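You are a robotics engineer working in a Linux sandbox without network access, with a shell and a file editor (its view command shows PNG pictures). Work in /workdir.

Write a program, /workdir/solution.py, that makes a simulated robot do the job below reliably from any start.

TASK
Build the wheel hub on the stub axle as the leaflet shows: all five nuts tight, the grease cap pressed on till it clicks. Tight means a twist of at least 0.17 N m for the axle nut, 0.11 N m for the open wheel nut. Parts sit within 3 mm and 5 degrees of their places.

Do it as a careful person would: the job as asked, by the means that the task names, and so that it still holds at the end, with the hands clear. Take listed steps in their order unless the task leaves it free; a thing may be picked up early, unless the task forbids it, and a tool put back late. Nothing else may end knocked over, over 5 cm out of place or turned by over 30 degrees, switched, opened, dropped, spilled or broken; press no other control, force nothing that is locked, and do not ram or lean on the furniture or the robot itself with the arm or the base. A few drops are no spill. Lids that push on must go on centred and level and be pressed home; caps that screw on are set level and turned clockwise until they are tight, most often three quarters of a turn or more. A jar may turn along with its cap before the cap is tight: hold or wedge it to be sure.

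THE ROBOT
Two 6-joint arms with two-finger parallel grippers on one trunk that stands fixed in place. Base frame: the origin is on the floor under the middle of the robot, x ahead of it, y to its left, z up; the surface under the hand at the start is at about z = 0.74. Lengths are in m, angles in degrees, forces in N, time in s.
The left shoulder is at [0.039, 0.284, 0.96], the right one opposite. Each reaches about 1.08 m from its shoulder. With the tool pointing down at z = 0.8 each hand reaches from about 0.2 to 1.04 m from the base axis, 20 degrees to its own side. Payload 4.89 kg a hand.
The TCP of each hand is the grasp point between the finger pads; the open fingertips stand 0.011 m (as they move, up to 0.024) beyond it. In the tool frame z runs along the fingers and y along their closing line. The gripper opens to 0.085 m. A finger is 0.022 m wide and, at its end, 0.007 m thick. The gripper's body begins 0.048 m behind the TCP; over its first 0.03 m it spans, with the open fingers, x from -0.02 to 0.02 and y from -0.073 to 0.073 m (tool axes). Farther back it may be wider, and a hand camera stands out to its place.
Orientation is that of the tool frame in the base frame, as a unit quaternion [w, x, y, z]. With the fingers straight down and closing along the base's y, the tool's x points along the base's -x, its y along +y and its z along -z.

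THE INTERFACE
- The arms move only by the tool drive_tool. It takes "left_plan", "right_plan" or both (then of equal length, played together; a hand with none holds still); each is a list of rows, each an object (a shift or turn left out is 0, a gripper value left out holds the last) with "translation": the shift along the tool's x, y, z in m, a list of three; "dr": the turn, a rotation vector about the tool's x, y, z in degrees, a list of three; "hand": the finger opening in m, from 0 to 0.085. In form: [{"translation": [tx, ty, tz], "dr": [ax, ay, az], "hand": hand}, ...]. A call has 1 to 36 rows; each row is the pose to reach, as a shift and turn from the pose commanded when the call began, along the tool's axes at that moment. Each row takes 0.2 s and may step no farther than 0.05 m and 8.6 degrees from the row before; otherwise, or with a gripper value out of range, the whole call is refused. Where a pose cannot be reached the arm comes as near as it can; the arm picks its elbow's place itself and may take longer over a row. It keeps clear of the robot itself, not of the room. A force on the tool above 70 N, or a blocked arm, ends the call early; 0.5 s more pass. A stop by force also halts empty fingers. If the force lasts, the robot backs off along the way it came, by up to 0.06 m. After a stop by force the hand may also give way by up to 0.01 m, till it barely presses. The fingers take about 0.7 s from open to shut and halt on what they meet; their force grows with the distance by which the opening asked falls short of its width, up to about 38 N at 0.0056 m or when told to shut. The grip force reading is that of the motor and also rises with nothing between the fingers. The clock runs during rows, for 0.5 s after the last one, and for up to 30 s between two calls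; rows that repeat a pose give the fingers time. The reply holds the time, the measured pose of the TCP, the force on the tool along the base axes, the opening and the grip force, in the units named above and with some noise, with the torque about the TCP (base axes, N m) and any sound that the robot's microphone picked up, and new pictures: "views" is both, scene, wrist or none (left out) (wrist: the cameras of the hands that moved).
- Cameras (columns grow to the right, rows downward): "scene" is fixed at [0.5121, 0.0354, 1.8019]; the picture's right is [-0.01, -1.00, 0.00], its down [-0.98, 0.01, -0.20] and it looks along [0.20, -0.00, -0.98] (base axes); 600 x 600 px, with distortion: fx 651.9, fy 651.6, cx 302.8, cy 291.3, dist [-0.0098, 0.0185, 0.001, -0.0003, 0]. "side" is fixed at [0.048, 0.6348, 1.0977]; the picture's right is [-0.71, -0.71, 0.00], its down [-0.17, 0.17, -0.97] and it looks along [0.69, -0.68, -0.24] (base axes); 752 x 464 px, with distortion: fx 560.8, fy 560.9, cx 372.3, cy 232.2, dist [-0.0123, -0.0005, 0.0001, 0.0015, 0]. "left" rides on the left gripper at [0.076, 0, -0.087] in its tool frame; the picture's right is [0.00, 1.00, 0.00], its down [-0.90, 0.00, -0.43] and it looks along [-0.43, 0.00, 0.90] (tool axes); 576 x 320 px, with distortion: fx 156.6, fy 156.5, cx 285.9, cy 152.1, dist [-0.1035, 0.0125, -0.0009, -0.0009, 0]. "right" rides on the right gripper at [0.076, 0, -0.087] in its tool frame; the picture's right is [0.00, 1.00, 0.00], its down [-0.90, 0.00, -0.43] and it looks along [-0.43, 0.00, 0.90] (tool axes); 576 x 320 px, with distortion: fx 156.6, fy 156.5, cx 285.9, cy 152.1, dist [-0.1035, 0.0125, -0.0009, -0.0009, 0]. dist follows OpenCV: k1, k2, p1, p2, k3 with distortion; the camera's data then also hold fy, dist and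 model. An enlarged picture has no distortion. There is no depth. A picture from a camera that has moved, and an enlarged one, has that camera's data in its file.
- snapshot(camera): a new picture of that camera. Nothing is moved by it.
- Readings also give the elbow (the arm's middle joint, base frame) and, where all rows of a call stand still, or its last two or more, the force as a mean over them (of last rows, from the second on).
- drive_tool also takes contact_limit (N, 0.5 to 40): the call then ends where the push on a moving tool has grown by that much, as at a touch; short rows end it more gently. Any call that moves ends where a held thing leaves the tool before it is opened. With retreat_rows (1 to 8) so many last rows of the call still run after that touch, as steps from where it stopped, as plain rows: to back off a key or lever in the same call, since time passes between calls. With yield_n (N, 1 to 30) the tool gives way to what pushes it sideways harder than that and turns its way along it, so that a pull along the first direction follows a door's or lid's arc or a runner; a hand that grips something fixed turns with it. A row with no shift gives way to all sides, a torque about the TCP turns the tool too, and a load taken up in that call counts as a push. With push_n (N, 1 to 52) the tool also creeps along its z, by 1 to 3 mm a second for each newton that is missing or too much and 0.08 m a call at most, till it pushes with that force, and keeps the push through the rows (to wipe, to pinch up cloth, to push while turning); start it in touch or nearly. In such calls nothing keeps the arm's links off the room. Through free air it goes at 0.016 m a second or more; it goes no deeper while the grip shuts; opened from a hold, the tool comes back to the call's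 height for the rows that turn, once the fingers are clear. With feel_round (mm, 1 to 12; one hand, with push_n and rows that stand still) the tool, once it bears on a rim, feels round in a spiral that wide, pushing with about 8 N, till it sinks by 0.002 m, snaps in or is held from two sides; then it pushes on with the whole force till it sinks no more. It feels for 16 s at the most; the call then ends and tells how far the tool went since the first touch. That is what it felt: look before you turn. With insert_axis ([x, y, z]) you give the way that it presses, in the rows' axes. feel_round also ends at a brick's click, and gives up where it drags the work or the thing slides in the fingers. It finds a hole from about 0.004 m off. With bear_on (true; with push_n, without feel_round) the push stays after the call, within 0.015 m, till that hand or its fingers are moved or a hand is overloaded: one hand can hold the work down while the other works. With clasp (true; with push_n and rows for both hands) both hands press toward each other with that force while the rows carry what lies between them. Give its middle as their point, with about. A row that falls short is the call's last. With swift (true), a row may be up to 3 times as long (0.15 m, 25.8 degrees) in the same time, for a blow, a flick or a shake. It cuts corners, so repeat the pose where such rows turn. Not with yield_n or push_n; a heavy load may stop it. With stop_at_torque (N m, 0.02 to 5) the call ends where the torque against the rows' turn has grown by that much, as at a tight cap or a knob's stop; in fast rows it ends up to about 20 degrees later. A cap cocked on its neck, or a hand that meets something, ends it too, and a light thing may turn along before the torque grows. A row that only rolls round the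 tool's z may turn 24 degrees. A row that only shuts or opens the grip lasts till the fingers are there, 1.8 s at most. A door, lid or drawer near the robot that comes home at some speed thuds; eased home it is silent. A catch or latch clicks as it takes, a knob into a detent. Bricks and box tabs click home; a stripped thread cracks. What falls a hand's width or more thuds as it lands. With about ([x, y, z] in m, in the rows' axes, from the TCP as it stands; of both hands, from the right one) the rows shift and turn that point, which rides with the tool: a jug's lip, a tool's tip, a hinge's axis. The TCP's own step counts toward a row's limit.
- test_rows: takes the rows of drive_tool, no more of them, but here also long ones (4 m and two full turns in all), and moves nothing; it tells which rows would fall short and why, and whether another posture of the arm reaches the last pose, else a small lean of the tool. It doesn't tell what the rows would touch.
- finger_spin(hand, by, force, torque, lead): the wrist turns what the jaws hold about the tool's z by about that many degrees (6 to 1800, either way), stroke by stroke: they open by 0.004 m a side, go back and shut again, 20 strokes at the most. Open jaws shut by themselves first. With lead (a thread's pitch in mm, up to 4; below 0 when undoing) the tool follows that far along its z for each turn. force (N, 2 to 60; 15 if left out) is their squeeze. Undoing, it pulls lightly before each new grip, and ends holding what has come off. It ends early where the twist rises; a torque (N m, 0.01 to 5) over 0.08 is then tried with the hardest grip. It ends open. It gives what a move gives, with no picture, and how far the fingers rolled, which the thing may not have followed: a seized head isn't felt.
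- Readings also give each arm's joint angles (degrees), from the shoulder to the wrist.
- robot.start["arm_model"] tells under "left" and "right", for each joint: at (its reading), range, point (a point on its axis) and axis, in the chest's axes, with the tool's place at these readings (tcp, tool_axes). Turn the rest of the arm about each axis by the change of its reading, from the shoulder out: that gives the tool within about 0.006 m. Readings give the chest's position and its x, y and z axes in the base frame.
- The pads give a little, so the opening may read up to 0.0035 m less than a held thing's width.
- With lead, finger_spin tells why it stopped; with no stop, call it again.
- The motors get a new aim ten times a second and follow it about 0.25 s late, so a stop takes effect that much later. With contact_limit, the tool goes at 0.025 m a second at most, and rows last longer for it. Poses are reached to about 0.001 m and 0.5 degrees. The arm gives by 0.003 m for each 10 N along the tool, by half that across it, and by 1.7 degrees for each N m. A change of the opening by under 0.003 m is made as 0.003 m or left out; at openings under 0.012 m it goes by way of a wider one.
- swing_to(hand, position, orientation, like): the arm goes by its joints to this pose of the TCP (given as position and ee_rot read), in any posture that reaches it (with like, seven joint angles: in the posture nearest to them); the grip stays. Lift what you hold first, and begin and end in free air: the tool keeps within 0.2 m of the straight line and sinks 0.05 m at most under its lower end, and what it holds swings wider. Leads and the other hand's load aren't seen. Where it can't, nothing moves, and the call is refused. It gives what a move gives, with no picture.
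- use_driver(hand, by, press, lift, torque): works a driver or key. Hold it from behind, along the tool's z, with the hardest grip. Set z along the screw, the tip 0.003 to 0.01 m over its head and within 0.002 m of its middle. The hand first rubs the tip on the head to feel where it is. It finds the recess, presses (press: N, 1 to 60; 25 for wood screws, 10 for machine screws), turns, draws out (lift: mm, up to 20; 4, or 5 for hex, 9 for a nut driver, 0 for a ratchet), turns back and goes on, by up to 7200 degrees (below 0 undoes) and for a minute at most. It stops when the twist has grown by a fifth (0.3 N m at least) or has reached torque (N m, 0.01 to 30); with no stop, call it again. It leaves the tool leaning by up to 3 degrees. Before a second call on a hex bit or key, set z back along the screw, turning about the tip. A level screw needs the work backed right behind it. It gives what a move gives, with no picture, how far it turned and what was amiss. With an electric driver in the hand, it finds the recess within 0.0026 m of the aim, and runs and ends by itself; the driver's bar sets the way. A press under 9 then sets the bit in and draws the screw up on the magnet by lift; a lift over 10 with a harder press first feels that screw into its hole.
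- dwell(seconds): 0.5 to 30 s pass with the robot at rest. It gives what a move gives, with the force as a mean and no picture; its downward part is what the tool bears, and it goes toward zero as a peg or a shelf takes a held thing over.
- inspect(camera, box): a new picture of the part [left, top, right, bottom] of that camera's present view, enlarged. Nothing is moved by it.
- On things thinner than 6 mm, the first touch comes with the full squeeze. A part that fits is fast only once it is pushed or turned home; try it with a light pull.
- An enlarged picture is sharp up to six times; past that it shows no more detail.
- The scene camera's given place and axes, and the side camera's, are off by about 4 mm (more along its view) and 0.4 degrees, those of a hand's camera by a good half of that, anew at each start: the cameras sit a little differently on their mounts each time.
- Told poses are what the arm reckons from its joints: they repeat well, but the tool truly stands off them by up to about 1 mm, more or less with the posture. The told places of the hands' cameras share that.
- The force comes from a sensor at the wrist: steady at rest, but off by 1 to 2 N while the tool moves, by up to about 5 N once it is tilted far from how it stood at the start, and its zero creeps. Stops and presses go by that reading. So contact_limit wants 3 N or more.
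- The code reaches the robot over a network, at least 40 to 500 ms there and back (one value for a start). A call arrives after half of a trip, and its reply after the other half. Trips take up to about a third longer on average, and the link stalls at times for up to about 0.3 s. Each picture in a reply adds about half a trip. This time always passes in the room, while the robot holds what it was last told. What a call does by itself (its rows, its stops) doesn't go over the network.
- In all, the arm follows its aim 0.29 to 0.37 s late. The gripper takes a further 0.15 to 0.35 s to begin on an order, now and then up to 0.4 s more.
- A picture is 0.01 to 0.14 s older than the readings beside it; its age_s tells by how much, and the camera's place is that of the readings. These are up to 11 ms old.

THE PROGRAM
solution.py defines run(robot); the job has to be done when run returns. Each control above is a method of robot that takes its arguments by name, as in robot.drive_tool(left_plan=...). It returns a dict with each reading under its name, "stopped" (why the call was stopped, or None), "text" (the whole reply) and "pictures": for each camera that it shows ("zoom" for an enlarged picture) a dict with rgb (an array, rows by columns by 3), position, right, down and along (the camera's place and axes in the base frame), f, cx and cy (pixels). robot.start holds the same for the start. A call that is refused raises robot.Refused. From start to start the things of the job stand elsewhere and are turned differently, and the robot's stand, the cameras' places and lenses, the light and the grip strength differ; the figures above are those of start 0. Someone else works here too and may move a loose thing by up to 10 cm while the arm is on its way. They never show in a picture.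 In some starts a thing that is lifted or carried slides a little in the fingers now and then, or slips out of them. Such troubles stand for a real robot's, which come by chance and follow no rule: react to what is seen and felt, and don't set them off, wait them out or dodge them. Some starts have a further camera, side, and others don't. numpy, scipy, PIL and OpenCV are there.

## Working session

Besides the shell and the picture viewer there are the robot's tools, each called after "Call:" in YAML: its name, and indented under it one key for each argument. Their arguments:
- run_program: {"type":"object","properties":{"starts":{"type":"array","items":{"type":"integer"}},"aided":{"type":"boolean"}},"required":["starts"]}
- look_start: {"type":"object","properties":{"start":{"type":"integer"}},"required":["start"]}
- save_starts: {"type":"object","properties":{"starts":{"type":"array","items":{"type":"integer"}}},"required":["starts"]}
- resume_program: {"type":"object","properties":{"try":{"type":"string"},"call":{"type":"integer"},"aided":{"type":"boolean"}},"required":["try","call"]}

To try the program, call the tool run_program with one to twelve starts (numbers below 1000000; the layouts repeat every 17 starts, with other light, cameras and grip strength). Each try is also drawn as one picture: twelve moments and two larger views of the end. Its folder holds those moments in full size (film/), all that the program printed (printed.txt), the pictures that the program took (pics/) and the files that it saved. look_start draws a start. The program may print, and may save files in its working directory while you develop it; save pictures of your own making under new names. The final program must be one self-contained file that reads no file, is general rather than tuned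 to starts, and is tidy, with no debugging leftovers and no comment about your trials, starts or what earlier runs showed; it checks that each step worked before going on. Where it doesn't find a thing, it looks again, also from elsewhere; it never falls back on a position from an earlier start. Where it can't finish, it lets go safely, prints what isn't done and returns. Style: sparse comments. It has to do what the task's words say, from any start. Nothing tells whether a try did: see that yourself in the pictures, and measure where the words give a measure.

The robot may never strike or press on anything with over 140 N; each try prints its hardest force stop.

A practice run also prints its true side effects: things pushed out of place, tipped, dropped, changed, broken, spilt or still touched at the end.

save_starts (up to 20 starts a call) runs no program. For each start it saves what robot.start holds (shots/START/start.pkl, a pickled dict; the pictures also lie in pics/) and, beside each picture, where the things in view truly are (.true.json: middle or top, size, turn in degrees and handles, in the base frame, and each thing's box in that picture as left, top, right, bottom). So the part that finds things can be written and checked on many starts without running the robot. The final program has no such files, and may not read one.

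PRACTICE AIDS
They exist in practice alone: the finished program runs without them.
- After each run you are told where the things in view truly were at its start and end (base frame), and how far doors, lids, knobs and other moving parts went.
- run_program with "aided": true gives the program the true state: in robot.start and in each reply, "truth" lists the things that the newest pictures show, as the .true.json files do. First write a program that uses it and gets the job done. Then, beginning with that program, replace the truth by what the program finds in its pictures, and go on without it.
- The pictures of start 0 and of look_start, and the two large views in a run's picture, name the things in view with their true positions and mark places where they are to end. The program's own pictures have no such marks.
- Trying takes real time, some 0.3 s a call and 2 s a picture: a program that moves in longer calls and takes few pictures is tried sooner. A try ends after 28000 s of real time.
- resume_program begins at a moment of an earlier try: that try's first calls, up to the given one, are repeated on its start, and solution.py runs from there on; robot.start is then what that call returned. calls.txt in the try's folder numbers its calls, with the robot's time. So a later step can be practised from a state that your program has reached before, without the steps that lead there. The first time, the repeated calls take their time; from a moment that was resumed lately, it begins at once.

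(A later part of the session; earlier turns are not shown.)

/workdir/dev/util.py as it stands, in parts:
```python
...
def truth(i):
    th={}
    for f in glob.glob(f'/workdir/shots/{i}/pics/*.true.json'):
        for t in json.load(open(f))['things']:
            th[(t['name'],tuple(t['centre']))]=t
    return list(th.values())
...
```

```bash
cd /workdir && cat dev/x6.py dev/scan3.py dev/xc.py dev/x3.py dev/x3c.py dev/x4.py dev/x5.py; ls runs shots
```

```text
def tile_boxes(lens, pixels, zoom=3):
    size = np.array(lens['rgb'].shape[1::-1], float)
    pixels = pixels[((pixels > 0) & (pixels < size)).all(1)]
    span, low, high = size / zoom, pixels.min(0), pixels.max(0)
    counts = np.maximum(1, np.ceil((high - low - span) / (0.78 * span)) + 1).astype(int)
    low = np.minimum(low, size - span)
    lefts, tops = (np.linspace(low[i], max(low[i], high[i] - span[i]), counts[i]) for i in (0, 1))
    corners = [np.array([u, v]) for u in lefts for v in tops]
    return [[int(v) for v in np.r_[c, c + span]] for c in corners if (np.abs(pixels - c - span / 2) < 0.4 * span).all(1).any()]

def run(robot):
    rd = dict(robot.start); L, Rr = Hand(robot, rd, 'left'), Hand(robot, rd, 'right')
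    print(L.tool, Rr.tool)
    L.calibrate(); Rr.calibrate()
    Rr.move([0.32, -0.55, 1.0], attitude(0)); L.move([0.32, 0.55, 1.0], attitude(0))
    lens = robot.start['pictures']['scene']
    region = lattice(0.025, 0.35, 0.5) + (0.78, 0.05, 0.74)
    px = raw_pixels(lens, np.array(lens['position']), camera_axes(lens), region)
    truth = {}
    for box in [[0, 0, *lens['rgb'].shape[1::-1]]] + tile_boxes(lens, px):
        r = L.call('inspect', camera='scene', box=box); p = r['pictures']['zoom']
        keep(View(p, np.array(p['position']), camera_axes(p)))
        for t in r.get('truth', []): truth[(t['name'], tuple(t['centre']))] = t
    L.move([0.7, 0.05, 0.98], attitude(0))
    camera = L.mount.carried_by(L.tool)
    region = lattice(0.025, 0.15, 0.25) + (0.78, 0.05, 0.74)
    for box in tile_boxes(L.lens, raw_pixels(L.lens, camera.p, camera.R, region)):
        r = L.call('inspect', camera='left', box=box); p = r['pictures']['zoom']
        tool = L.tool; tool.R = camera_axes(p) @ CAMERA_AXES.T; c = L.mount.carried_by(tool)
        v = View(p, c.p, c.R); v.tool = tool; keep(v)
        for t in r.get('truth', []): truth[(t['name'], tuple(t['centre']))] = t
    pickle.dump(list(truth.values()), open('truth.pkl', 'wb'))
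import sys,time,os; sys.path.insert(0,'/workdir/dev')
from util import *
import lib
from lib import *
os.chdir('/tmp')
NAMES = {'bearing':'sealed bearing','spacer':'spacer tube','hub':'wheel hub','washer':'thrust washer','axle nut':'axle nut','grease cap':'grease cap','wheel nut':'open wheel nut','peg':'washer peg','leaflet':'leaflet'}
mode=sys.argv[1]
for s in map(int,sys.argv[2:]):
    T=pickle.load(open(f'/workdir/runs/012_start{s}/truth.pkl','rb'))
    vs=[load_view(f,lib) for f in sorted(glob.glob(f'/workdir/runs/012_start{s}/view_*.pkl'))[2:]]
    w=vs[0]; t0=time.time(); B=Bench()
    def err(b):
        c=[gap(t['centre'],b.middle) for t in T if t['name']==NAMES.get(b.shape.name)]
        return round(min(c)*1000) if c else None
    B.axle=B.find_large(w,AXLE,90); B.leaflet=B.find_large(w,LEAFLET,70,(np.array([1.1,0.1,TABLE]),(0.25,0.4))); hub=B.find_large(w,HUB,90)
    t1=time.time()
    c=[]
    for v in vs[1:]:
        if (v.tool is None)!=('s' in mode): continue
        c+=B.spot(v,[standing(sh) for sh in SMALL_PARTS+(PEG,)]+([toppled(sh) for sh in SMALL_PARTS] if 't' in mode else []))
    k=B.sorted_out(c,[hub])
    good=[b for b in k if err(b)<22 and b.tilt<20]; bad=[b for b in k if b not in good]
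    print(s,f'{t1-t0:.0f}+{time.time()-t1:.0f}s',[round(b.match,2) for b in (B.axle,B.leaflet,hub)],len(good),' '.join(f'{b.shape.name[:6]}:{b.match:.2f}' for b in good[-4:]),'| FALSE',len(bad),' '.join(f'{b.shape.name[:6]}{"T" if b.tilt>20 else ""}:{b.match:.2f}@{gap(b.p,B.axle.p):.2f}' for b in sorted(bad,key=lambda b:-b.match)[:4]),flush=True)
def locate(h, body, margin=0.012, others=(), name=None):
    v = h.view_of(body, margin)
    b = v.search(yaws(body), lattice(1*MM, margin, margin), 1*MM, others)
    s = b.match
    b = v.fit(b, (0.003,0.003,0.003), (0.3,0.3,10), others)
    log('locate', b, round(s,2)); v.draw([b], f'{count()}_{body.shape.name}', others)
    return b
def held(h, rel):
    t = h.tool; b = rel.carried_by(t)
    v = h.view_of(b, 0.005); b = rel.carried_by(v.tool)
    b = v.search(yaws(b, 12 if b.shape.period else 0, 3), lattice(.7*MM, .003, .002, .003), .7*MM)
    b = v.fit(b, 0.003, 3); v.draw([b], f'{count()}_held'); r = b.relative_to(v.tool); log('held', r, 'world', b)
    return r
def pick(h, body, width, tipz, extra=0.016):
    p = body.p
    t = h.tool; h.move([t.p[0], t.p[1], 0.9]); h.move([p[0], p[1], 0.9], attitude(0), opening=OPEN)
    h.move([p[0], p[1], p[2] + body.shape.height + 0.04])
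    b = locate(h, body)
    if b.match < 0.6:
        r = h.call('snapshot', camera='left'); name = NAMES[body.shape.name]
        c = [np.r_[t['centre'][:2], t['foot_top_z'][0]] for t in r['truth'] if t['name'] == name]
        return pick(h, Body(body.shape, min(c, key=lambda q: gap(q, body.p))), width, tipz, extra)
    yaw = wrapped(b.yaw + 30, 60) if b.shape.sides else 0
    h.move(b.p + UP * (body.shape.height + 0.04), attitude(yaw), opening=width + extra, hold=2)
    h.move(b.p + UP * (tipz + fingertip(width)), attitude(yaw), step=0.005, contact_limit=8)
    h.stay(1, 0); h.stay(2)
    rel = b.relative_to(h.tool); log('grip', rel)
    t = h.tool; h.move(t.p + UP * 0.03, step=0.01)
    return held(h, rel)
def over(h, rel, target, z, yaw=0, **k):
    R = attitude(yaw); b = rel.carried_by(Body(None, [0,0,0], R))
    return h.move(np.array([target[0], target[1], z]) - b.p, R, **k)
def truth_of(robot):
    T = {}
    for t in robot.start['truth']: T.setdefault(t['name'], []).append(np.r_[t['centre'][:2], t['foot_top_z'][0]])
    return T

NAMES = {'bearing':'sealed bearing','spacer':'spacer tube','hub':'wheel hub','washer':'thrust washer','axle nut':'axle nut','grease cap':'grease cap','wheel nut':'open wheel nut'}
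def side(L, P, k=60):
    lens = L.robot.start['pictures']['side']
    u = raw_pixels(lens, lens['position'], camera_axes(lens), np.array([P]))[0]
    r = L.call('inspect', camera='side', box=[int(u[0]-k*1.6), int(u[1]-k), int(u[0]+k*1.6), int(u[1]+k)])
    cv2.imwrite(f'dbg_{count()}_side.jpg', r['pictures']['zoom']['rgb'][:, :, ::-1])
    log([(t['name'], t['centre'], t['yaw'], t['tilt'], t['foot_top_z']) for t in r.get('truth', []) if gap(t['centre'], P) < 0.09])
MP, MR, AX = [-5.65, 2.15, 5.79], [-0.13, 0.04, 0.13], [.7213, .0994, .7397]
def side(L, P, k=60):
    lens = L.sidelens
    u = raw_pixels(lens, lens['position'], camera_axes(lens), np.array([P]))[0]
    r = L.call('inspect', camera='side', box=[int(u[0]-k*1.6), int(u[1]-k), int(u[0]+k*1.6), int(u[1]+k)])
    cv2.imwrite(f'dbg_{count()}_side.jpg', r['pictures']['zoom']['rgb'][:, :, ::-1])
    log([(t['name'][-9:], t['centre'], t['yaw'], t['tilt'], t['foot_top_z']) for t in r.get('truth', []) if gap(t['centre'], P) < 0.09 and t['name'][-3:] in 'nut cap hub'])
def pick2(h, body, width, tipz, ax, extra=0.012):
    p = body.p; want = wrapped(bearing_of(p - ax.p), 180)
    t = h.tool; h.move([t.p[0], t.p[1], 0.9]); h.move([p[0], p[1], 0.9], attitude(want), opening=width + extra)
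    h.move([p[0], p[1], p[2] + body.shape.height + 0.06])
    b = locate(h, body)
    yaw = want + wrapped(b.yaw + 30 - want, 60) if b.shape.sides else want
    h.move(b.p + UP * (body.shape.height + 0.05), attitude(yaw), hold=2)
    h.move(b.p + UP * (tipz + fingertip(width)), attitude(yaw), step=0.005, contact_limit=8)
    h.stay(1, 0); h.stay(2)
    rel = b.relative_to(h.tool); log('grip', rel)
    t = h.tool; h.move(t.p + UP * 0.03, step=0.01)
    return held(h, rel)
def setup(robot):
    rd = dict(robot.start); L = Hand(robot, rd, 'left')
    L.sidelens = robot.snapshot(camera='side')['pictures']['side']
    L.mount = Body(None, CAMERA_AT + np.array(MP) * MM, turned(np.radians(MR)) @ CAMERA_AXES)
    return L, Body(AXLE, AX)
def run(robot):
    L, ax = setup(robot)
    rel = pick2(L, Body(AXLE_NUT, [.765,-.02,.74]), .024, .004, ax)
    t = L.tool; over(L, rel, rel.carried_by(t).p, 0.865, L.angles(t.p, t.R)[0])
    over(L, rel, ax.p, 0.865); rel = held(L, rel)
    over(L, rel, ax.p, 0.852, step=0.01)
    over(L, rel, ax.p, 0.835, step=0.001, contact_limit=5); L.call('dwell', seconds=.5)
    log('bottom at', rel.carried_by(L.tool)); side(L, ax.p + UP * 0.11, 40)
    for k in range(4):
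        r = L.call('finger_spin', hand='left', by=1800, lead=1.5, torque=0.25); L.aim = L.tool
        side(L, ax.p + UP * 0.11, 40)
MP, MR, AX = [-5.65, 2.15, 5.79], [-0.13, 0.04, 0.13], [.7213, .0994, .7397]
def side(L, P, k=60):
    lens = L.sidelens
    u = raw_pixels(lens, lens['position'], camera_axes(lens), np.array([P]))[0]
    r = L.call('inspect', camera='side', box=[int(u[0]-k*1.6), int(u[1]-k), int(u[0]+k*1.6), int(u[1]+k)])
    cv2.imwrite(f'dbg_{count()}_side.jpg', r['pictures']['zoom']['rgb'][:, :, ::-1])
    log([(t['name'][-9:], t['centre'], t['yaw'], t['tilt'], t['foot_top_z']) for t in r.get('truth', []) if gap(t['centre'], P) < 0.09 and t['name'][-3:] in 'nut cap hub'])
def pick2(h, body, width, tipz, ax, extra=0.012):
    p = body.p; want = wrapped(bearing_of(p - ax.p), 180)
    t = h.tool; h.move([t.p[0], t.p[1], 0.9]); h.move([p[0], p[1], 0.9], attitude(want), opening=width + extra)
    h.move([p[0], p[1], p[2] + body.shape.height + 0.06])
    b = locate(h, body)
    yaw = want + wrapped(b.yaw + 30 - want, 60) if b.shape.sides else want
    h.move(b.p + UP * (body.shape.height + 0.05), attitude(yaw), hold=2)
    h.move(b.p + UP * (tipz + fingertip(width)), attitude(yaw), step=0.005, contact_limit=8)
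    h.stay(1, 0); h.stay(2)
    rel = b.relative_to(h.tool); log('grip', rel)
    t = h.tool; h.move(t.p + UP * 0.03, step=0.01)
    return held(h, rel)
def setup(robot):
    rd = dict(robot.start); L = Hand(robot, rd, 'left')
    L.sidelens = robot.snapshot(camera='side')['pictures']['side']
    L.mount = Body(None, CAMERA_AT + np.array(MP) * MM, turned(np.radians(MR)) @ CAMERA_AXES)
    return L, Body(AXLE, AX)
def run(robot):
    L, ax = setup(robot)
    L.stay(1, 0); L.stay(3)
    t = L.tool; yaw, lean = L.angles(t.p, t.R)
    for k in range(1, 7):
        r = L.drive([(t.p, attitude(yaw - k * 0.7, lean))] * 3)
        if abs(L.reading('wrist_torque')[2]) > 0.25: break
    side(L, ax.p + UP * 0.11, 40)
    L.stay(1, 0.036)
    rel = pick2(L, Body(CAP, [.857,-.003,.74]), .060, .012, ax)
    t = L.tool; over(L, rel, rel.carried_by(t).p, 0.865, L.angles(t.p, t.R)[0], step=0.02)
    over(L, rel, ax.p, 0.865); rel = held(L, rel)
    over(L, rel, ax.p, 0.845, step=0.01)
    over(L, rel, ax.p, 0.82, step=0.002, contact_limit=5); L.call('dwell', seconds=.5)
    log('bottom at', rel.carried_by(L.tool)); side(L, ax.p + UP * 0.11, 40)
    for f in (10, 20, 30, 40, 50):
        r = L.stay(8, push_n=f)
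        log('bottom at', rel.carried_by(L.tool), [k for k in r if not k.startswith(('left', 'right'))]); side(L, ax.p + UP * 0.11, 40)
        if 'click' in r['text']: break
    L.stay(1, 0.075); t = L.tool; L.move([t.p[0], t.p[1], 0.9], step=0.015); L.stay(1, OPEN)
    locate(L, Body(CAP, ax.p + UP * 0.084), 0.004); side(L, ax.p + UP * 0.11, 40)
STUD = Shape('stud', [ring(4.44, 22.5, count=40)], [(0, 5.8, 0, 21), (0, 4.4, 0, 22.5)], walls=[(5.7, 3, 20)])
def run(robot):
    L, ax = setup(robot)
    a = 28 + 180
    s = Body(STUD, ax.p + about_z(a) @ [0.07, 0, 0.0623])
    rel = pick2(L, Body(WHEEL_NUT, [.732,-.076,.74]), .019, .007, ax)
    t = L.tool; over(L, rel, rel.carried_by(t).p, 0.865, L.angles(t.p, t.R)[0], step=0.02)
    yaw = wrapped(a, 180)
    over(L, rel, s.p, 0.865, yaw); 
    over(L, rel, s.p, 0.84, yaw); rel = held(L, rel)
    s = locate(L, s, 0.005, [rel.carried_by(L.tool)])
    over(L, rel, s.p, 0.828, yaw, step=0.01)
    over(L, rel, s.p, 0.81, yaw, step=0.001, contact_limit=5); L.call('dwell', seconds=.5)
    log('bottom at', rel.carried_by(L.tool)); side(L, s.p + UP * 0.03, 40)
    for k in range(8):
        r = L.call('finger_spin', hand='left', by=1800, lead=1.5, torque=0.16); L.aim = L.tool
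        side(L, s.p + UP * 0.03, 40)
        if r['stopped']: break
    L.stay(1, 0); L.stay(3)
    t = L.tool; yaw, lean = L.angles(t.p, t.R)
    for k in range(1, 30):
        r = L.drive([(t.p, attitude(yaw - k * 1.5, lean))] * 3)
        if r.get('heard') or abs(L.reading('wrist_torque')[2]) > 0.8: break
    side(L, s.p + UP * 0.03, 40)
    L.stay(1, 0.03)
runs:
002_start4
003_start0
004_start0
005_start0
006_start0
007_start0
008_start0
009_start0
010_start0
011_start0
012_start17
012_start18
012_start19
012_start20
012_start21
012_start22
012_start23
012_start24
012_start25
012_start26
012_start27
012_start28

shots:
0
1
10
11
12
13
14
15
16
2
3
4
5
6
7
8
9
```

View /workdir/start0/pics/000_scene.png

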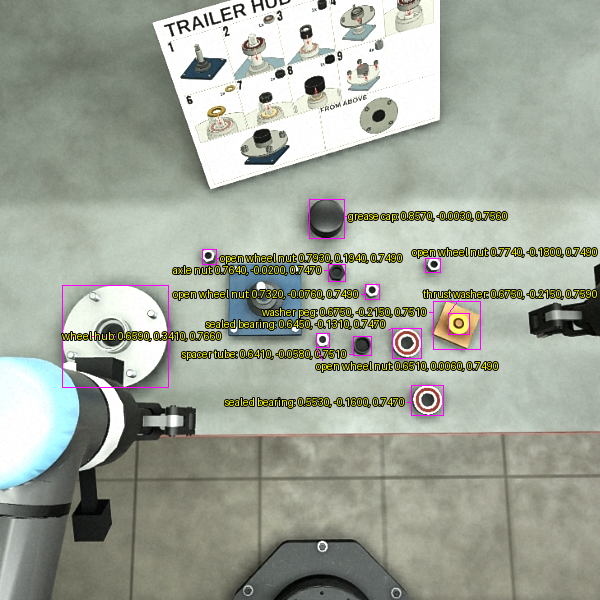

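View /workdir/start0/pics/000_side.png

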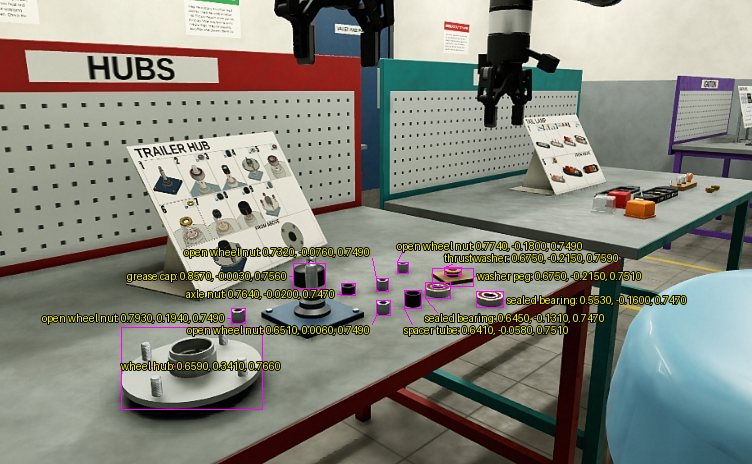

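```bash
cd /workdir && cat > dev/lay.py <<'E'
import sys; sys.path.insert(0,'/workdir/dev')
from util import *
for i in range(17):
    T=truth(i)
    print(i, ' '.join(f"{t['name'].split()[-1][:3] if 'nut' not in t['name'] else t['name'][:1]+'n'}({t['centre'][0]*1000:.0f},{t['centre'][1]*1000:.0f})" for t in sorted(T,key=lambda t:t['name'])))
print(json.dumps(truth(0)[0]))
print([t for t in truth(0) if t['name']=='leaflet'])
E
python3 dev/lay.py; python3 - <<'E'
import pickle
s=pickle.load(open('/workdir/shots/0/start.pkl','rb'))
import pprint
pprint.pprint(s['arm_model'], width=200)
print([k for k in s])
E
```

```text
0 an(764,-20) cap(857,-3) on(732,-76) on(793,194) on(651,6) on(774,-180) bea(645,-131) bea(553,-160) tub(641,-58) was(675,-215) peg(675,-215) hub(659,341)
1 an(780,-6) cap(659,41) on(826,275) on(683,196) on(881,-118) on(806,-116) bea(912,10) bea(714,-118) tub(738,166) was(721,-260) peg(721,-260) hub(866,425)
2 an(921,100) cap(848,-37) on(694,249) on(936,-184) on(729,-206) on(838,-152) bea(928,181) bea(698,3) tub(619,144) was(716,-88) peg(716,-88) hub(821,406)
3 an(585,-80) cap(781,54) on(554,-162) on(584,222) on(850,-49) on(747,-107) bea(843,190) bea(601,21) tub(695,95) was(716,-181) peg(716,-181) hub(724,459)
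4 an(760,-295) cap(562,-35) on(849,-203) on(694,-53) on(771,-8) on(949,-223) bea(784,72) bea(781,-136) tub(696,-314) was(565,-291) peg(565,-291) hub(641,377)
5 an(924,10) cap(894,-193) on(723,-1) on(596,-60) on(928,-85) on(771,-299) bea(816,14) bea(586,214) tub(576,37) was(591,-136) peg(591,-136) hub(800,366)
6 an(847,-26) cap(919,-100) on(985,41) on(880,38) on(920,11) on(701,153) bea(668,14) bea(785,-69) tub(935,234) was(676,-171) peg(676,-171) hub(728,318)
7 an(854,52) cap(926,-259) on(747,196) on(548,-65) on(587,-18) on(621,-171) bea(815,211) bea(748,-88) tub(712,-222) was(613,-275) peg(613,-275) hub(650,344)
8 an(761,58) cap(945,-170) on(1008,214) on(775,139) on(927,313) on(977,105) bea(653,-13) bea(923,186) tub(864,75) was(673,-112) peg(673,-112) hub(725,403)
9 an(620,187) cap(815,-63) on(610,75) on(613,128) on(764,-278) on(628,-193) bea(651,-113) bea(729,-59) tub(828,56) was(748,-144) peg(748,-144) hub(685,317)
10 an(662,11) cap(981,-13) on(566,239) on(630,117) on(674,76) on(671,-87) bea(899,-130) bea(791,81) tub(606,304) was(573,-133) peg(573,-133) hub(796,452)
11 an(717,-126) cap(676,-33) on(808,-51) on(890,-120) on(901,-221) on(589,-211) bea(838,-256) bea(654,43) tub(1025,-146) was(657,-280) peg(657,-280) hub(817,223)
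12 an(686,-57) cap(797,-222) on(846,83) on(683,38) on(624,100) on(903,-119) bea(914,240) bea(776,6) tub(613,292) was(768,-79) peg(768,-79) hub(832,393)
13 an(760,14) cap(720,-300) on(685,-162) on(862,56) on(639,-18) on(851,-138) bea(567,-28) bea(887,-40) tub(835,132) was(568,-150) peg(568,-150) hub(602,153)
14 an(745,-244) cap(717,29) on(900,-250) on(678,229) on(703,-105) on(851,-63) bea(787,-142) bea(897,46) tub(899,193) was(655,-176) peg(655,-176) hub(849,460)
15 an(535,-116) cap(886,-155) on(768,-160) on(620,-330) on(552,-352) on(796,-269) bea(737,-95) bea(629,-81) tub(726,-337) was(651,-259) peg(651,-259) hub(668,229)
16 an(810,-38) cap(866,-243) on(734,-281) on(701,-25) on(988,10) on(907,-88) bea(702,138) bea(1000,-69) tub(750,206) was(758,-196) peg(758,-196) hub(899,395)
{"name": "sealed bearing", "centre": [0.645, -0.131, 0.747], "size": [0.047, 0.046, 0.014], "yaw": -77.0, "tilt": 0, "foot_top_z": [0.74, 0.754], "box": [176, 138, 191, 152]}
[]
{'left': {'at': [8.83, -0.97, 0.0, 91.92, 90.98, 90.0, 8.8],
          'axis': [[0.0, 0.0, -1.0], [0.1535, 0.9881, 0.0], [0.0, 0.0, 0.0], [0.1535, 0.9881, 0.0], [-0.1535, -0.9881, 0.0], [0.9881, -0.1535, 0.0006], [-0.0006, 0.0001, 1.0]],
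          'point': [[0.06, 0.42, 0.0], [0.0388, 0.2836, 0.0], [0.0388, 0.2836, 0.0], [0.0518, 0.4142, 0.4249], [0.4391, 0.354, 0.4185], [0.4196, 0.2285, 0.4185], [0.5185, 0.2132, 0.3186]],
          'range': [[-170.0, 170.0], [-95.0, 112.0], [0.0, 0.0], [2.0, 164.0], [-66.0, 273.0], [-170.0, 170.0], [-175.0, 175.0]],
          'slides': [False, False, False, False, False, False, False],
          'tcp': [0.5185, 0.2131, 0.1765],
          'tool_axes': [[-1.0, 0.0005, -0.0006], [0.0005, 1.0, -0.0001], [0.0006, -0.0001, -1.0]]},
 'right': {'at': [-0.46, 11.04, 0.0, 92.15, 103.16, 90.01, -0.45],
           'axis': [[0.0, 0.0, 1.0], [0.0081, 1.0, 0.0], [0.0, 0.0, 0.0], [0.0081, 1.0, 0.0], [-0.0081, -1.0, 0.0], [-1.0, 0.0081, 0.0005], [-0.0005, -0.0002, -1.0]],
           'point': [[0.06, -0.42, 0.0], [0.0611, -0.282, 0.0], [0.0611, -0.282, 0.0], [0.1414, -0.4137, 0.4171], [0.5231, -0.4167, 0.3277], [0.5241, -0.2898, 0.3277], [0.624, -0.2906, 0.2276]],
           'range': [[-170.0, 170.0], [-95.0, 112.0], [0.0, 0.0], [2.0, 164.0], [-66.0, 273.0], [-170.0, 170.0], [-175.0, 175.0]],
           'slides': [False, False, False, False, False, False, False],
           'tcp': [0.624, -0.2906, 0.0856],
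           'tool_axes': [[-1.0, 0.0003, 0.0005], [0.0003, 1.0, -0.0002], [-0.0005, -0.0002, -1.0]]}}
['stopped', 'text', 'time', 'left_position', 'left_ee_rot', 'left_force', 'left_wrist_torque', 'left_grip_width', 'left_gripper_force', 'left_joint angles', 'left_elbow', 'right_position', 'right_ee_rot', 'right_force', 'right_wrist_torque', 'right_grip_width', 'right_gripper_force', 'right_joint angles', 'right_elbow', 'chest position', 'chest axes', 'pictures', 'arm_model']
```

```bash
cd /workdir && sed -n 1,200p runs/008_start0/printed.txt | cut -c1-230 | head -90
```

```text
[1] 82.3 L drive_ n5   [660.  341.1 819.4] yaw 0.0 [ 0. -0.] F [ 1.2 -1.1 -7.4] T [0.17 0.18 0.01] w 57.6 g 37.8 
    held <hub [ 0.3 -0.2 48.8] yaw 152.4 lean [ 0.2 -0.3] m 0.92> world <hub [659.7 340.8 770.6] yaw 27.5 lean [-0.2 -0.3] m 0.92>
[3] 84.7 L drive_ n9   [659.4 341.1 896.7] yaw 0.0 [0.  0.2] F [-0.3 -0.1 -0.1] T [ 0.01 -0.04  0.  ] w 0.0 g 19.7 stopped in row 7 (left hand): the held thing left the tool; the commanded pose is now the measured one
[4] 85.9 L drive_ n2   [659.8 340.8 899.5] yaw 0.0 [0.1 0.3] F [ 0.  -1.2  0.4] T [ 0.18  0.   -0.01] w 0.0 g 28.5 
[5] 87.1 L drive_ n2 h85  [659.9 341.  900.1] yaw -0.1 [ 0. -0.] F [-0.3 -1.1 -0.6] T [ 0.15 -0.04  0.  ] w 85.3 g 0.1 
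[6] 88.4 L drive_ n3   [658.9 341.2 831.4] yaw -0.0 [ 0. -0.] F [-0.1 -1.7 -0.7] T [ 0.23 -0.01  0.01] w 85.3 g 0.1 
    locate <hub [659.4 341.1 740.2] yaw 28.5 lean [-0.  -0.2] m 0.90> 0.7
[8] 90.8 L drive_ n3 h74  [659.5 340.9 832.4] yaw 0.0 [ 0. -0.] F [ 0.1 -0.9 -0.8] T [0.08 0.02 0.02] w 74.4 g 0.0 
[9] 93.5 L drive_ n10  {'contact_limit': 8} [659.2 340.9 789.8] yaw -0.0 [ 0. -0.] F [ 0.  -1.1  0. ] T [0.16 0.   0.01] w 74.4 g 0.0 
[10] 95.8 L drive_ n1 h0  [659.2 341.  789.8] yaw -0.1 [ 0. -0.] F [-0.1 -0.9  0.1] T [ 0.15 -0.12 -0.01] w 57.6 g 37.6 
[11] 97.0 L drive_ n2   [659.2 341.  789.7] yaw -0.1 [ 0.1 -0. ] F [ 0.  -0.7  0.2] T [ 0.12 -0.09  0.  ] w 57.6 g 38.3 
    grip <hub [-0.2 -0.  49.5] yaw 151.4 lean [ 0.2 -0.2] m 0.90>
[12] 98.8 L drive_ n5   [659.2 341.1 819.1] yaw -0.1 [ 0.1 -0. ] F [-0.1 -1.1 -7.9] T [0.14 0.   0.  ] w 57.6 g 37.9 
    held <hub [-0.2 -0.3 49.1] yaw 151.4 lean [ 0.2 -0.4] m 0.88> world <hub [659.4 340.9 770. ] yaw 28.5 lean [-0.1 -0.4] m 0.88>
[14] 101.6 L drive_ n9   [659.  341.2 914.4] yaw -0.1 [ 0.1 -0. ] F [ 0.  -0.2 -7.1] T [0.05 0.   0.  ] w 57.6 g 37.8 
[15] 105.1 L drive_ n14   [721.2  99.4 914.2] yaw -0.1 [ 0. -0.] F [ 0.2  0.4 -7. ] T [-0.04  0.04  0.  ] w 57.6 g 37.3 
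    held <hub [-0.2 -0.3 49.1] yaw 151.3 lean [ 0.2 -0.6] m 0.86> world <hub [721.4  99.1 865.1] yaw 28.6 lean [-0.2 -0.5] m 0.86>
[17] 106.8 L drive_ n3   [721.3  99.7 901. ] yaw -0.1 [ 0.1 -0. ] F [ 0.4 -0.2 -6.3] T [0.03 0.05 0.01] w 57.6 g 37.8 
[18] 111.6 L drive_ n20  {'contact_limit': 8} [721.2 100.  829.5] yaw -0.1 [ 0.1 -0. ] F [-0.4 -0.7 -5. ] T [0.09 0.07 0.  ] w 57.6 g 37.7 stopped in row 20 (left hand): the force on the tool changed by as much as was asked; the c
[19] 112.7 L dwell   {'seconds': 0.5} [721.2 100.  829.5] yaw -0.1 [0.  0.1] F [-0.3 -0.6 -6.3] T [0.06 0.09 0.02] w 57.6 g 37.9 
    bottom at <hub [721.3  99.7 780.4] yaw 28.6 lean [-0.2 -0.5] m 0.86>
    [('sealed bearing', [0.72, 0.1, 0.787], -77.0, 0, [0.78, 0.794]), ('spacer tube', [0.72, 0.1, 0.805], 159.0, 0, [0.794, 0.816]), ('wheel hub', [0.721, 0.1, 0.806], -16.0, 0, [0.78, 0.832])]
[21] 114.2 L drive_ n1 h70  [721.2 100.  829.6] yaw -0.1 [0.  0.1] F [ 0.2 -0.4 -1.6] T [0.09 0.08 0.  ] w 70.4 g 0.1 
[22] 116.2 L drive_ n6   [721. 100. 890.] yaw -0.1 [0.  0.1] F [-0.2 -0.9 -0.8] T [ 0.13 -0.03 -0.01] w 70.4 g 0.0 
[23] 117.5 L drive_ n1 h85  [721.   99.9 890.1] yaw -0.1 [0.  0.1] F [ 0.  -0.9 -0.9] T [0.12 0.03 0.  ] w 85.3 g 0.1 
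    locate <hub [721.3  99.7 780.3] yaw 36.0 lean [-0.1 -0.2] m 0.80> 0.63
    [('sealed bearing', [0.72, 0.1, 0.787], -77.0, 0, [0.78, 0.794]), ('spacer tube', [0.72, 0.1, 0.805], 159.0, 0, [0.794, 0.816]), ('wheel hub', [0.721, 0.1, 0.806], -16.0, 0, [0.78, 0.832])]
[26] 119.2 L drive_ n2   [721.1  99.8 900. ] yaw -0.1 [0.  0.1] F [ 0.1 -0.2 -0.9] T [0.04 0.02 0.  ] w 85.3 g 0.1 
[27] 121.8 L drive_ n9 h85  [ 554.7 -160.6  900.3] yaw -0.1 [0.1 0.1] F [ 1.1  0.5 -0.1] T [-0.07  0.17  0.01] w 85.3 g 0.1 
[28] 123.4 L drive_ n4   [ 555.1 -160.5  794.2] yaw -0.1 [0.  0.1] F [-0.4 -0.5 -0.4] T [ 0.07 -0.06  0.02] w 85.3 g 0.1 
    locate <bearing [ 554.2 -160.4  739.5] yaw 0.0 lean [-0. -0.] m 0.98> 0.62
[30] 125.0 L drive_ n3 h63  [ 555.1 -160.5  794.4] yaw 0.5 [-0.   0.1] F [-0.6 -0.1  0.1] T [ 0.01 -0.09  0.03] w 63.3 g 0.0 
[31] 127.0 L drive_ n6  {'contact_limit': 8} [ 555.2 -161.1  769.4] yaw 0.5 [-0.   0.1] F [-0.4 -0.5  0.1] T [ 0.06 -0.04  0.02] w 63.3 g 0.0 
[32] 129.0 L drive_ n1 h0  [ 555.2 -161.   769.6] yaw 0.2 [0.1 0.1] F [-0.7 -0.4  0.7] T [ 0.07 -0.1   0.03] w 46.4 g 38.0 
[33] 130.2 L drive_ n2   [ 555.2 -161.   769.6] yaw 0.2 [0.1 0.1] F [-0.8 -0.5  0.8] T [ 0.1  -0.14  0.02] w 46.4 g 37.5 
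    grip <bearing [ 1.   0.6 30.1] yaw -179.8 lean [ 0.1 -0.1] m 0.98>
[34] 132.0 L drive_ n5   [ 555.1 -161.   799.8] yaw 0.2 [0.1 0.1] F [ 0.1 -1.1 -1.4] T [ 0.16  0.01 -0.01] w 46.4 g 37.6 
    held <bearing [ 1.1 -0.  29.9] yaw -179.8 lean [ 0.2 -0.1] m 0.98> world <bearing [ 554.  -161.   769.9] yaw -0.1 lean [-0.1 -0. ] m 0.98>
[36] 134.7 L drive_ n9   [ 554.9 -160.8  894.7] yaw 0.2 [0.1 0.1] F [ 0.  -1.1 -1.9] T [ 0.15  0.   -0.03] w 46.4 g 37.4 
[37] 138.9 L drive_ n17   [722.6  98.7 894.3] yaw 0.2 [ 0.  -0.3] F [-0.8 -1.6 -1.5] T [ 0.21 -0.13  0.01] w 46.4 g 37.9 
    held <bearing [ 1.1 -0.  29.8] yaw -179.8 lean [ 0.2 -0.1] m 0.99> world <bearing [721.7  98.7 864.5] yaw -0.1 lean [-0.2 -0.5] m 0.99>
[39] 140.4 L drive_ n3   [722.6  99.3 881.6] yaw 0.2 [ 0.  -0.3] F [-0.2 -1.5 -0.7] T [ 0.22 -0.03  0.02] w 46.4 g 37.4 
[40] 143.0 L drive_ n10  {'contact_limit': 8} [722.6  99.6 853.6] yaw -0.2 [-0.1 -0.1] F [-0.9  0.1  1.8] T [ 0.18 -0.04  0.  ] w 46.4 g 38.1 stopped in row 10 (left hand): the force on the tool changed by as much as was asked; th
[41] 144.1 L dwell   {'seconds': 0.5} [722.7  99.7 853.6] yaw -0.2 [-0.2 -0.1] F [-0.2  0.   1.3] T [ 0.11 -0.1   0.02] w 46.4 g 37.0 
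    bottom at <bearing [721.7  99.5 823.8] yaw -0.5 lean [-0.4 -0.2] m 0.99>
    [('sealed bearing', [0.72, 0.1, 0.787], -77.0, 0, [0.78, 0.794]), ('sealed bearing', [0.72, 0.1, 0.831], 84.0, 1, [0.823, 0.839]), ('spacer tube', [0.72, 0.1, 0.805], 159.0, 0, [0.794, 0.816]), ('wheel hub', [0.721, 0.1, 0.806
[43] 145.6 L drive_ n1 h59  [722.7  99.7 853.7] yaw -0.2 [-0.2 -0.1] F [-0.3 -0.1  1. ] T [ 0.03 -0.05  0.  ] w 59.6 g 0.1 
[44] 147.2 L drive_ n4   [722.4  99.6 889.8] yaw -0.2 [-0.2 -0.1] F [ 0.2 -0.6 -0.5] T [0.07 0.04 0.  ] w 59.6 g 0.0 
[45] 148.8 L drive_ n1 h85  [722.4  99.6 889.9] yaw -0.2 [-0.2 -0.1] F [ 0.2 -0.7 -0.3] T [0.1  0.04 0.01] w 85.3 g 0.1 
    locate <bearing [721.4  99.4 815.6] yaw -0.4 lean [-0.  -0.1] m 0.96> 0.57
    [('sealed bearing', [0.72, 0.1, 0.787], -77.0, 0, [0.78, 0.794]), ('sealed bearing', [0.72, 0.1, 0.823], 85.0, 0, [0.816, 0.83]), ('spacer tube', [0.72, 0.1, 0.805], 158.0, 0, [0.794, 0.816]), ('wheel hub', [0.72, 0.1, 0.806],
[48] 150.3 L drive_ n2   [722.2  99.6 900.2] yaw -0.2 [-0.2 -0.1] F [ 0.7 -0.1 -0.2] T [-0.01  0.09  0.01] w 85.3 g 0.0 
[49] 152.8 L drive_ n9 h85  [ 675.  -215.2  900. ] yaw -0.2 [-0.1 -0.1] F [ 0.7 -1.2  0.3] T [0.18 0.12 0.01] w 85.3 g 0.0 
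[50] 154.4 L drive_ n4   [ 675.6 -215.1  800.6] yaw -0.2 [0.  0.1] F [ 0.1 -0.3  0.4] T [0.06 0.04 0.02] w 85.3 g 0.1 
    locate <washer [ 675.6 -214.9  757.1] yaw -0.0 lean [-0. -0.] m 0.98> 0.6
[52] 155.9 L drive_ n3 h50  [ 675.7 -215.1  800.7] yaw 0.3 [-0.1  0.1] F [ 0.3 -1.   0.1] T [0.15 0.08 0.04] w 50.4 g 0.1 
[53] 157.9 L drive_ n6  {'contact_limit': 8} [ 675.5 -215.2  779.6] yaw 0.3 [-0.   0.1] F [ 0.5 -0.3  0.6] T [0.05 0.07 0.01] w 50.4 g 0.0 
[54] 160.0 L drive_ n1 h0  [ 675.5 -215.2  779.8] yaw 0.1 [-0.1  0.1] F [ 0.5 -0.7  0.6] T [0.12 0.05 0.03] w 33.5 g 37.4 
[55] 161.1 L drive_ n2   [ 675.5 -215.2  779.8] yaw 0.1 [-0.1  0.1] F [ 0.5 -0.7  0.6] T [0.11 0.05 0.02] w 33.5 g 37.5 
    grip <washer [-0.2  0.3 22.7] yaw -179.9 lean [-0.1 -0.1] m 0.98>
[56] 162.9 L drive_ n5   [ 675.5 -215.   809.9] yaw 0.1 [-0.1  0.1] F [ 0.  -1.6 -0.7] T [0.23 0.   0.01] w 33.5 g 37.8 
    held <washer [-0.   0.  22.7] yaw -179.9 lean [ 0.2 -0.4] m 0.99> world <washer [ 675.5 -215.   787.2] yaw -0.1 lean [-0.3 -0.3] m 0.99>
[58] 165.4 L drive_ n8   [ 675.4 -215.1  887.7] yaw 0.1 [-0.   0.1] F [ 0.2 -1.  -0.6] T [0.14 0.03 0.01] w 33.5 g 37.9 
[59] 169.6 L drive_ n17   [721.7  99.3 888.3] yaw 0.1 [-0.   0.1] F [-0.8 -1.2 -0.8] T [ 0.15 -0.11  0.  ] w 33.5 g 37.6 
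    held <washer [-0.1  0.  22.7] yaw -179.9 lean [ 0.3 -0.3] m 0.94> world <washer [721.7  99.3 865.6] yaw -0.1 lean [-0.4 -0.2] m 0.94>
[61] 171.2 L drive_ n3   [721.4  99.2 874.7] yaw 0.1 [-0.   0.1] F [-0.1 -0.7  0. ] T [ 0.11 -0.02  0.03] w 33.5 g 37.6 
[62] 173.7 L drive_ n8  {'contact_limit': 8} [721.6  99.4 854.6] yaw 0.1 [-0.   0.1] F [-0.6 -1.   1.6] T [ 0.19 -0.03  0.03] w 33.5 g 37.6 stopped in row 8 (left hand): the force on the tool changed by as much as was asked; the c
[63] 174.7 L dwell   {'seconds': 0.5} [721.6  99.4 854.7] yaw 0.1 [-0.   0.1] F [-0.3 -1.   1.3] T [ 0.17 -0.06  0.02] w 33.5 g 37.5 
    bottom at <washer [721.6  99.4 832. ] yaw -0.0 lean [-0.3 -0.2] m 0.94>
    [('sealed bearing', [0.72, 0.1, 0.787], -77.0, 0, [0.78, 0.794]), ('sealed bearing', [0.72, 0.1, 0.823], 85.0, 0, [0.816, 0.83]), ('spacer tube', [0.72, 0.1, 0.805], 158.0, 0, [0.794, 0.816]), ('wheel hub', [0.72, 0.1, 0.806],
[65] 176.2 L drive_ n1 h46  [721.5  99.5 854.3] yaw 0.1 [-0.   0.1] F [-0.3 -0.9  1.2] T [0.18 0.05 0.01] w 46.4 g 0.1 
[66] 177.8 L drive_ n4   [721.4  99.3 889.4] yaw 0.1 [-0.   0.1] F [-0.2 -0.2 -1.4] T [ 0.03 -0.02  0.  ] w 46.4 g 0.2 
[67] 179.4 L drive_ n1 h85  [721.3  99.3 889.4] yaw 0.1 [-0.   0.1] F [ 0.  -0.4 -1.5] T [ 0.07  0.   -0.01] w 85.3 g 0.1 
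    locate <washer [721.3  99.2 830.1] yaw -0.0 lean [-0.  0.] m 0.94> 0.65
    [('sealed bearing', [0.72, 0.1, 0.787], -77.0, 0, [0.78, 0.794]), ('sealed bearing', [0.72, 0.1, 0.823], 85.0, 0, [0.816, 0.83]), ('spacer tube', [0.72, 0.1, 0.805], 158.0, 0, [0.794, 0.816]), ('wheel hub', [0.72, 0.1, 0.806],
[70] 180.9 L drive_ n2   [721.3  99.6 899.7] yaw 0.1 [-0.   0.1] F [ 0.4 -0.6 -1. ] T [ 0.09  0.07 -0.01] w 85.3 g 0.0 
[71] 182.7 L drive_ n5 h85  [764.5 -19.6 900.3] yaw 0.1 [-0.   0.1] F [-0.2 -0.6 -0.3] T [ 0.1  -0.02  0.03] w 85.3 g 0.0 
[72] 184.2 L drive_ n4   [766.7 -18.5 808. ] yaw -0.1 [ 2.2 -0.2] F [ 0.   3.3 26.5] T [ 1.42  0.35 -0.12] w 86.3 g 2.5 
    locate <axle nut [764.9 -19.9 740.6] yaw -6.2 lean [-0. -0.] m 0.98> 0.46
[74] 186.5 L drive_ n6 h40  [764.9 -24.2 784.5] yaw 23.7 [-1.6  0. ] F [ 3.8 -6.1  7. ] T [ 0.65  0.24 -0.12] w 40.0 g 0.1 
[75] 187.8 L drive_ n5  {'contact_limit': 8} [764.8 -23.3 784.4] yaw 23.5 [-0.6  0.1] F [ 1.2 -2.   2.6] T [ 0.27  0.09 -0.02] w 40.4 g 0.1 stopped in row 3 (left hand): the force on the tool changed by as much as was asked; the c
[76] 189.5 L drive_ n1 h0  [763.5 -23.2 783.2] yaw 24.0 [-1.3  0.2] F [ 0.9 -1.8  0.8] T [0.18 0.05 0.  ] w 0.0 g 27.7 
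[77] 190.7 L drive_ n2   [763.5 -23.2 783.2] yaw 24.0 [-1.3  0.2] F [ 0.4 -1.4 -0.2] T [ 0.22  0.06 -0.01] w 0.0 g 27.7 
    grip <axle nut [-3.2  3.2 42.6] yaw -149.8 lean [-1.1 -0.7] m 0.98>
[78] 192.3 L drive_ n4   [762.3 -22.2 812.5] yaw 24.0 [-1.2  0.2] F [-0.7 -1.4 -0.5] T [ 0.2  -0.1  -0.01] w 0.0 g 27.4 
    held <axle nut [-1.4  6.5 45.3] yaw -142.5 lean [-1.1 -0.4] m 0.17> world <axle nut [760.8 -16.7 767.1] yaw -13.5 lean [-0.1  0.2] m 0.17>
[80] 194.2 L drive_ n5   [758.8 -21.1 919.8] yaw 0.2 [-0.9 -0. ] F [-0.5 -0.4 -0.1] T [ 0.06 -0.07  0.  ] w 0.0 g 27.5 
[81] 196.0 L drive_ n5   [719.5  93.  920.7] yaw 0.3 [ 0.  -0.1] F [ 0.1 -1.4 -0.3] T [0.2  0.01 0.02] w 0.0 g 28.0 
    held <axle nut [ 1.8  8.8 43.2] yaw -143.3 lean [-0.5 -0.2] m 0.29> world <axle nut [717.7 101.8 877.5] yaw -36.5 lean [ 0.4 -0.2] m 0.29>
[83] 197.8 L drive_ n4   [722.6  90.6 895.7] yaw 0.3 [ 0. -0.] F [ 0.6 -0.8  0. ] T [0.1  0.09 0.03] w 0.0 g 27.6 
```

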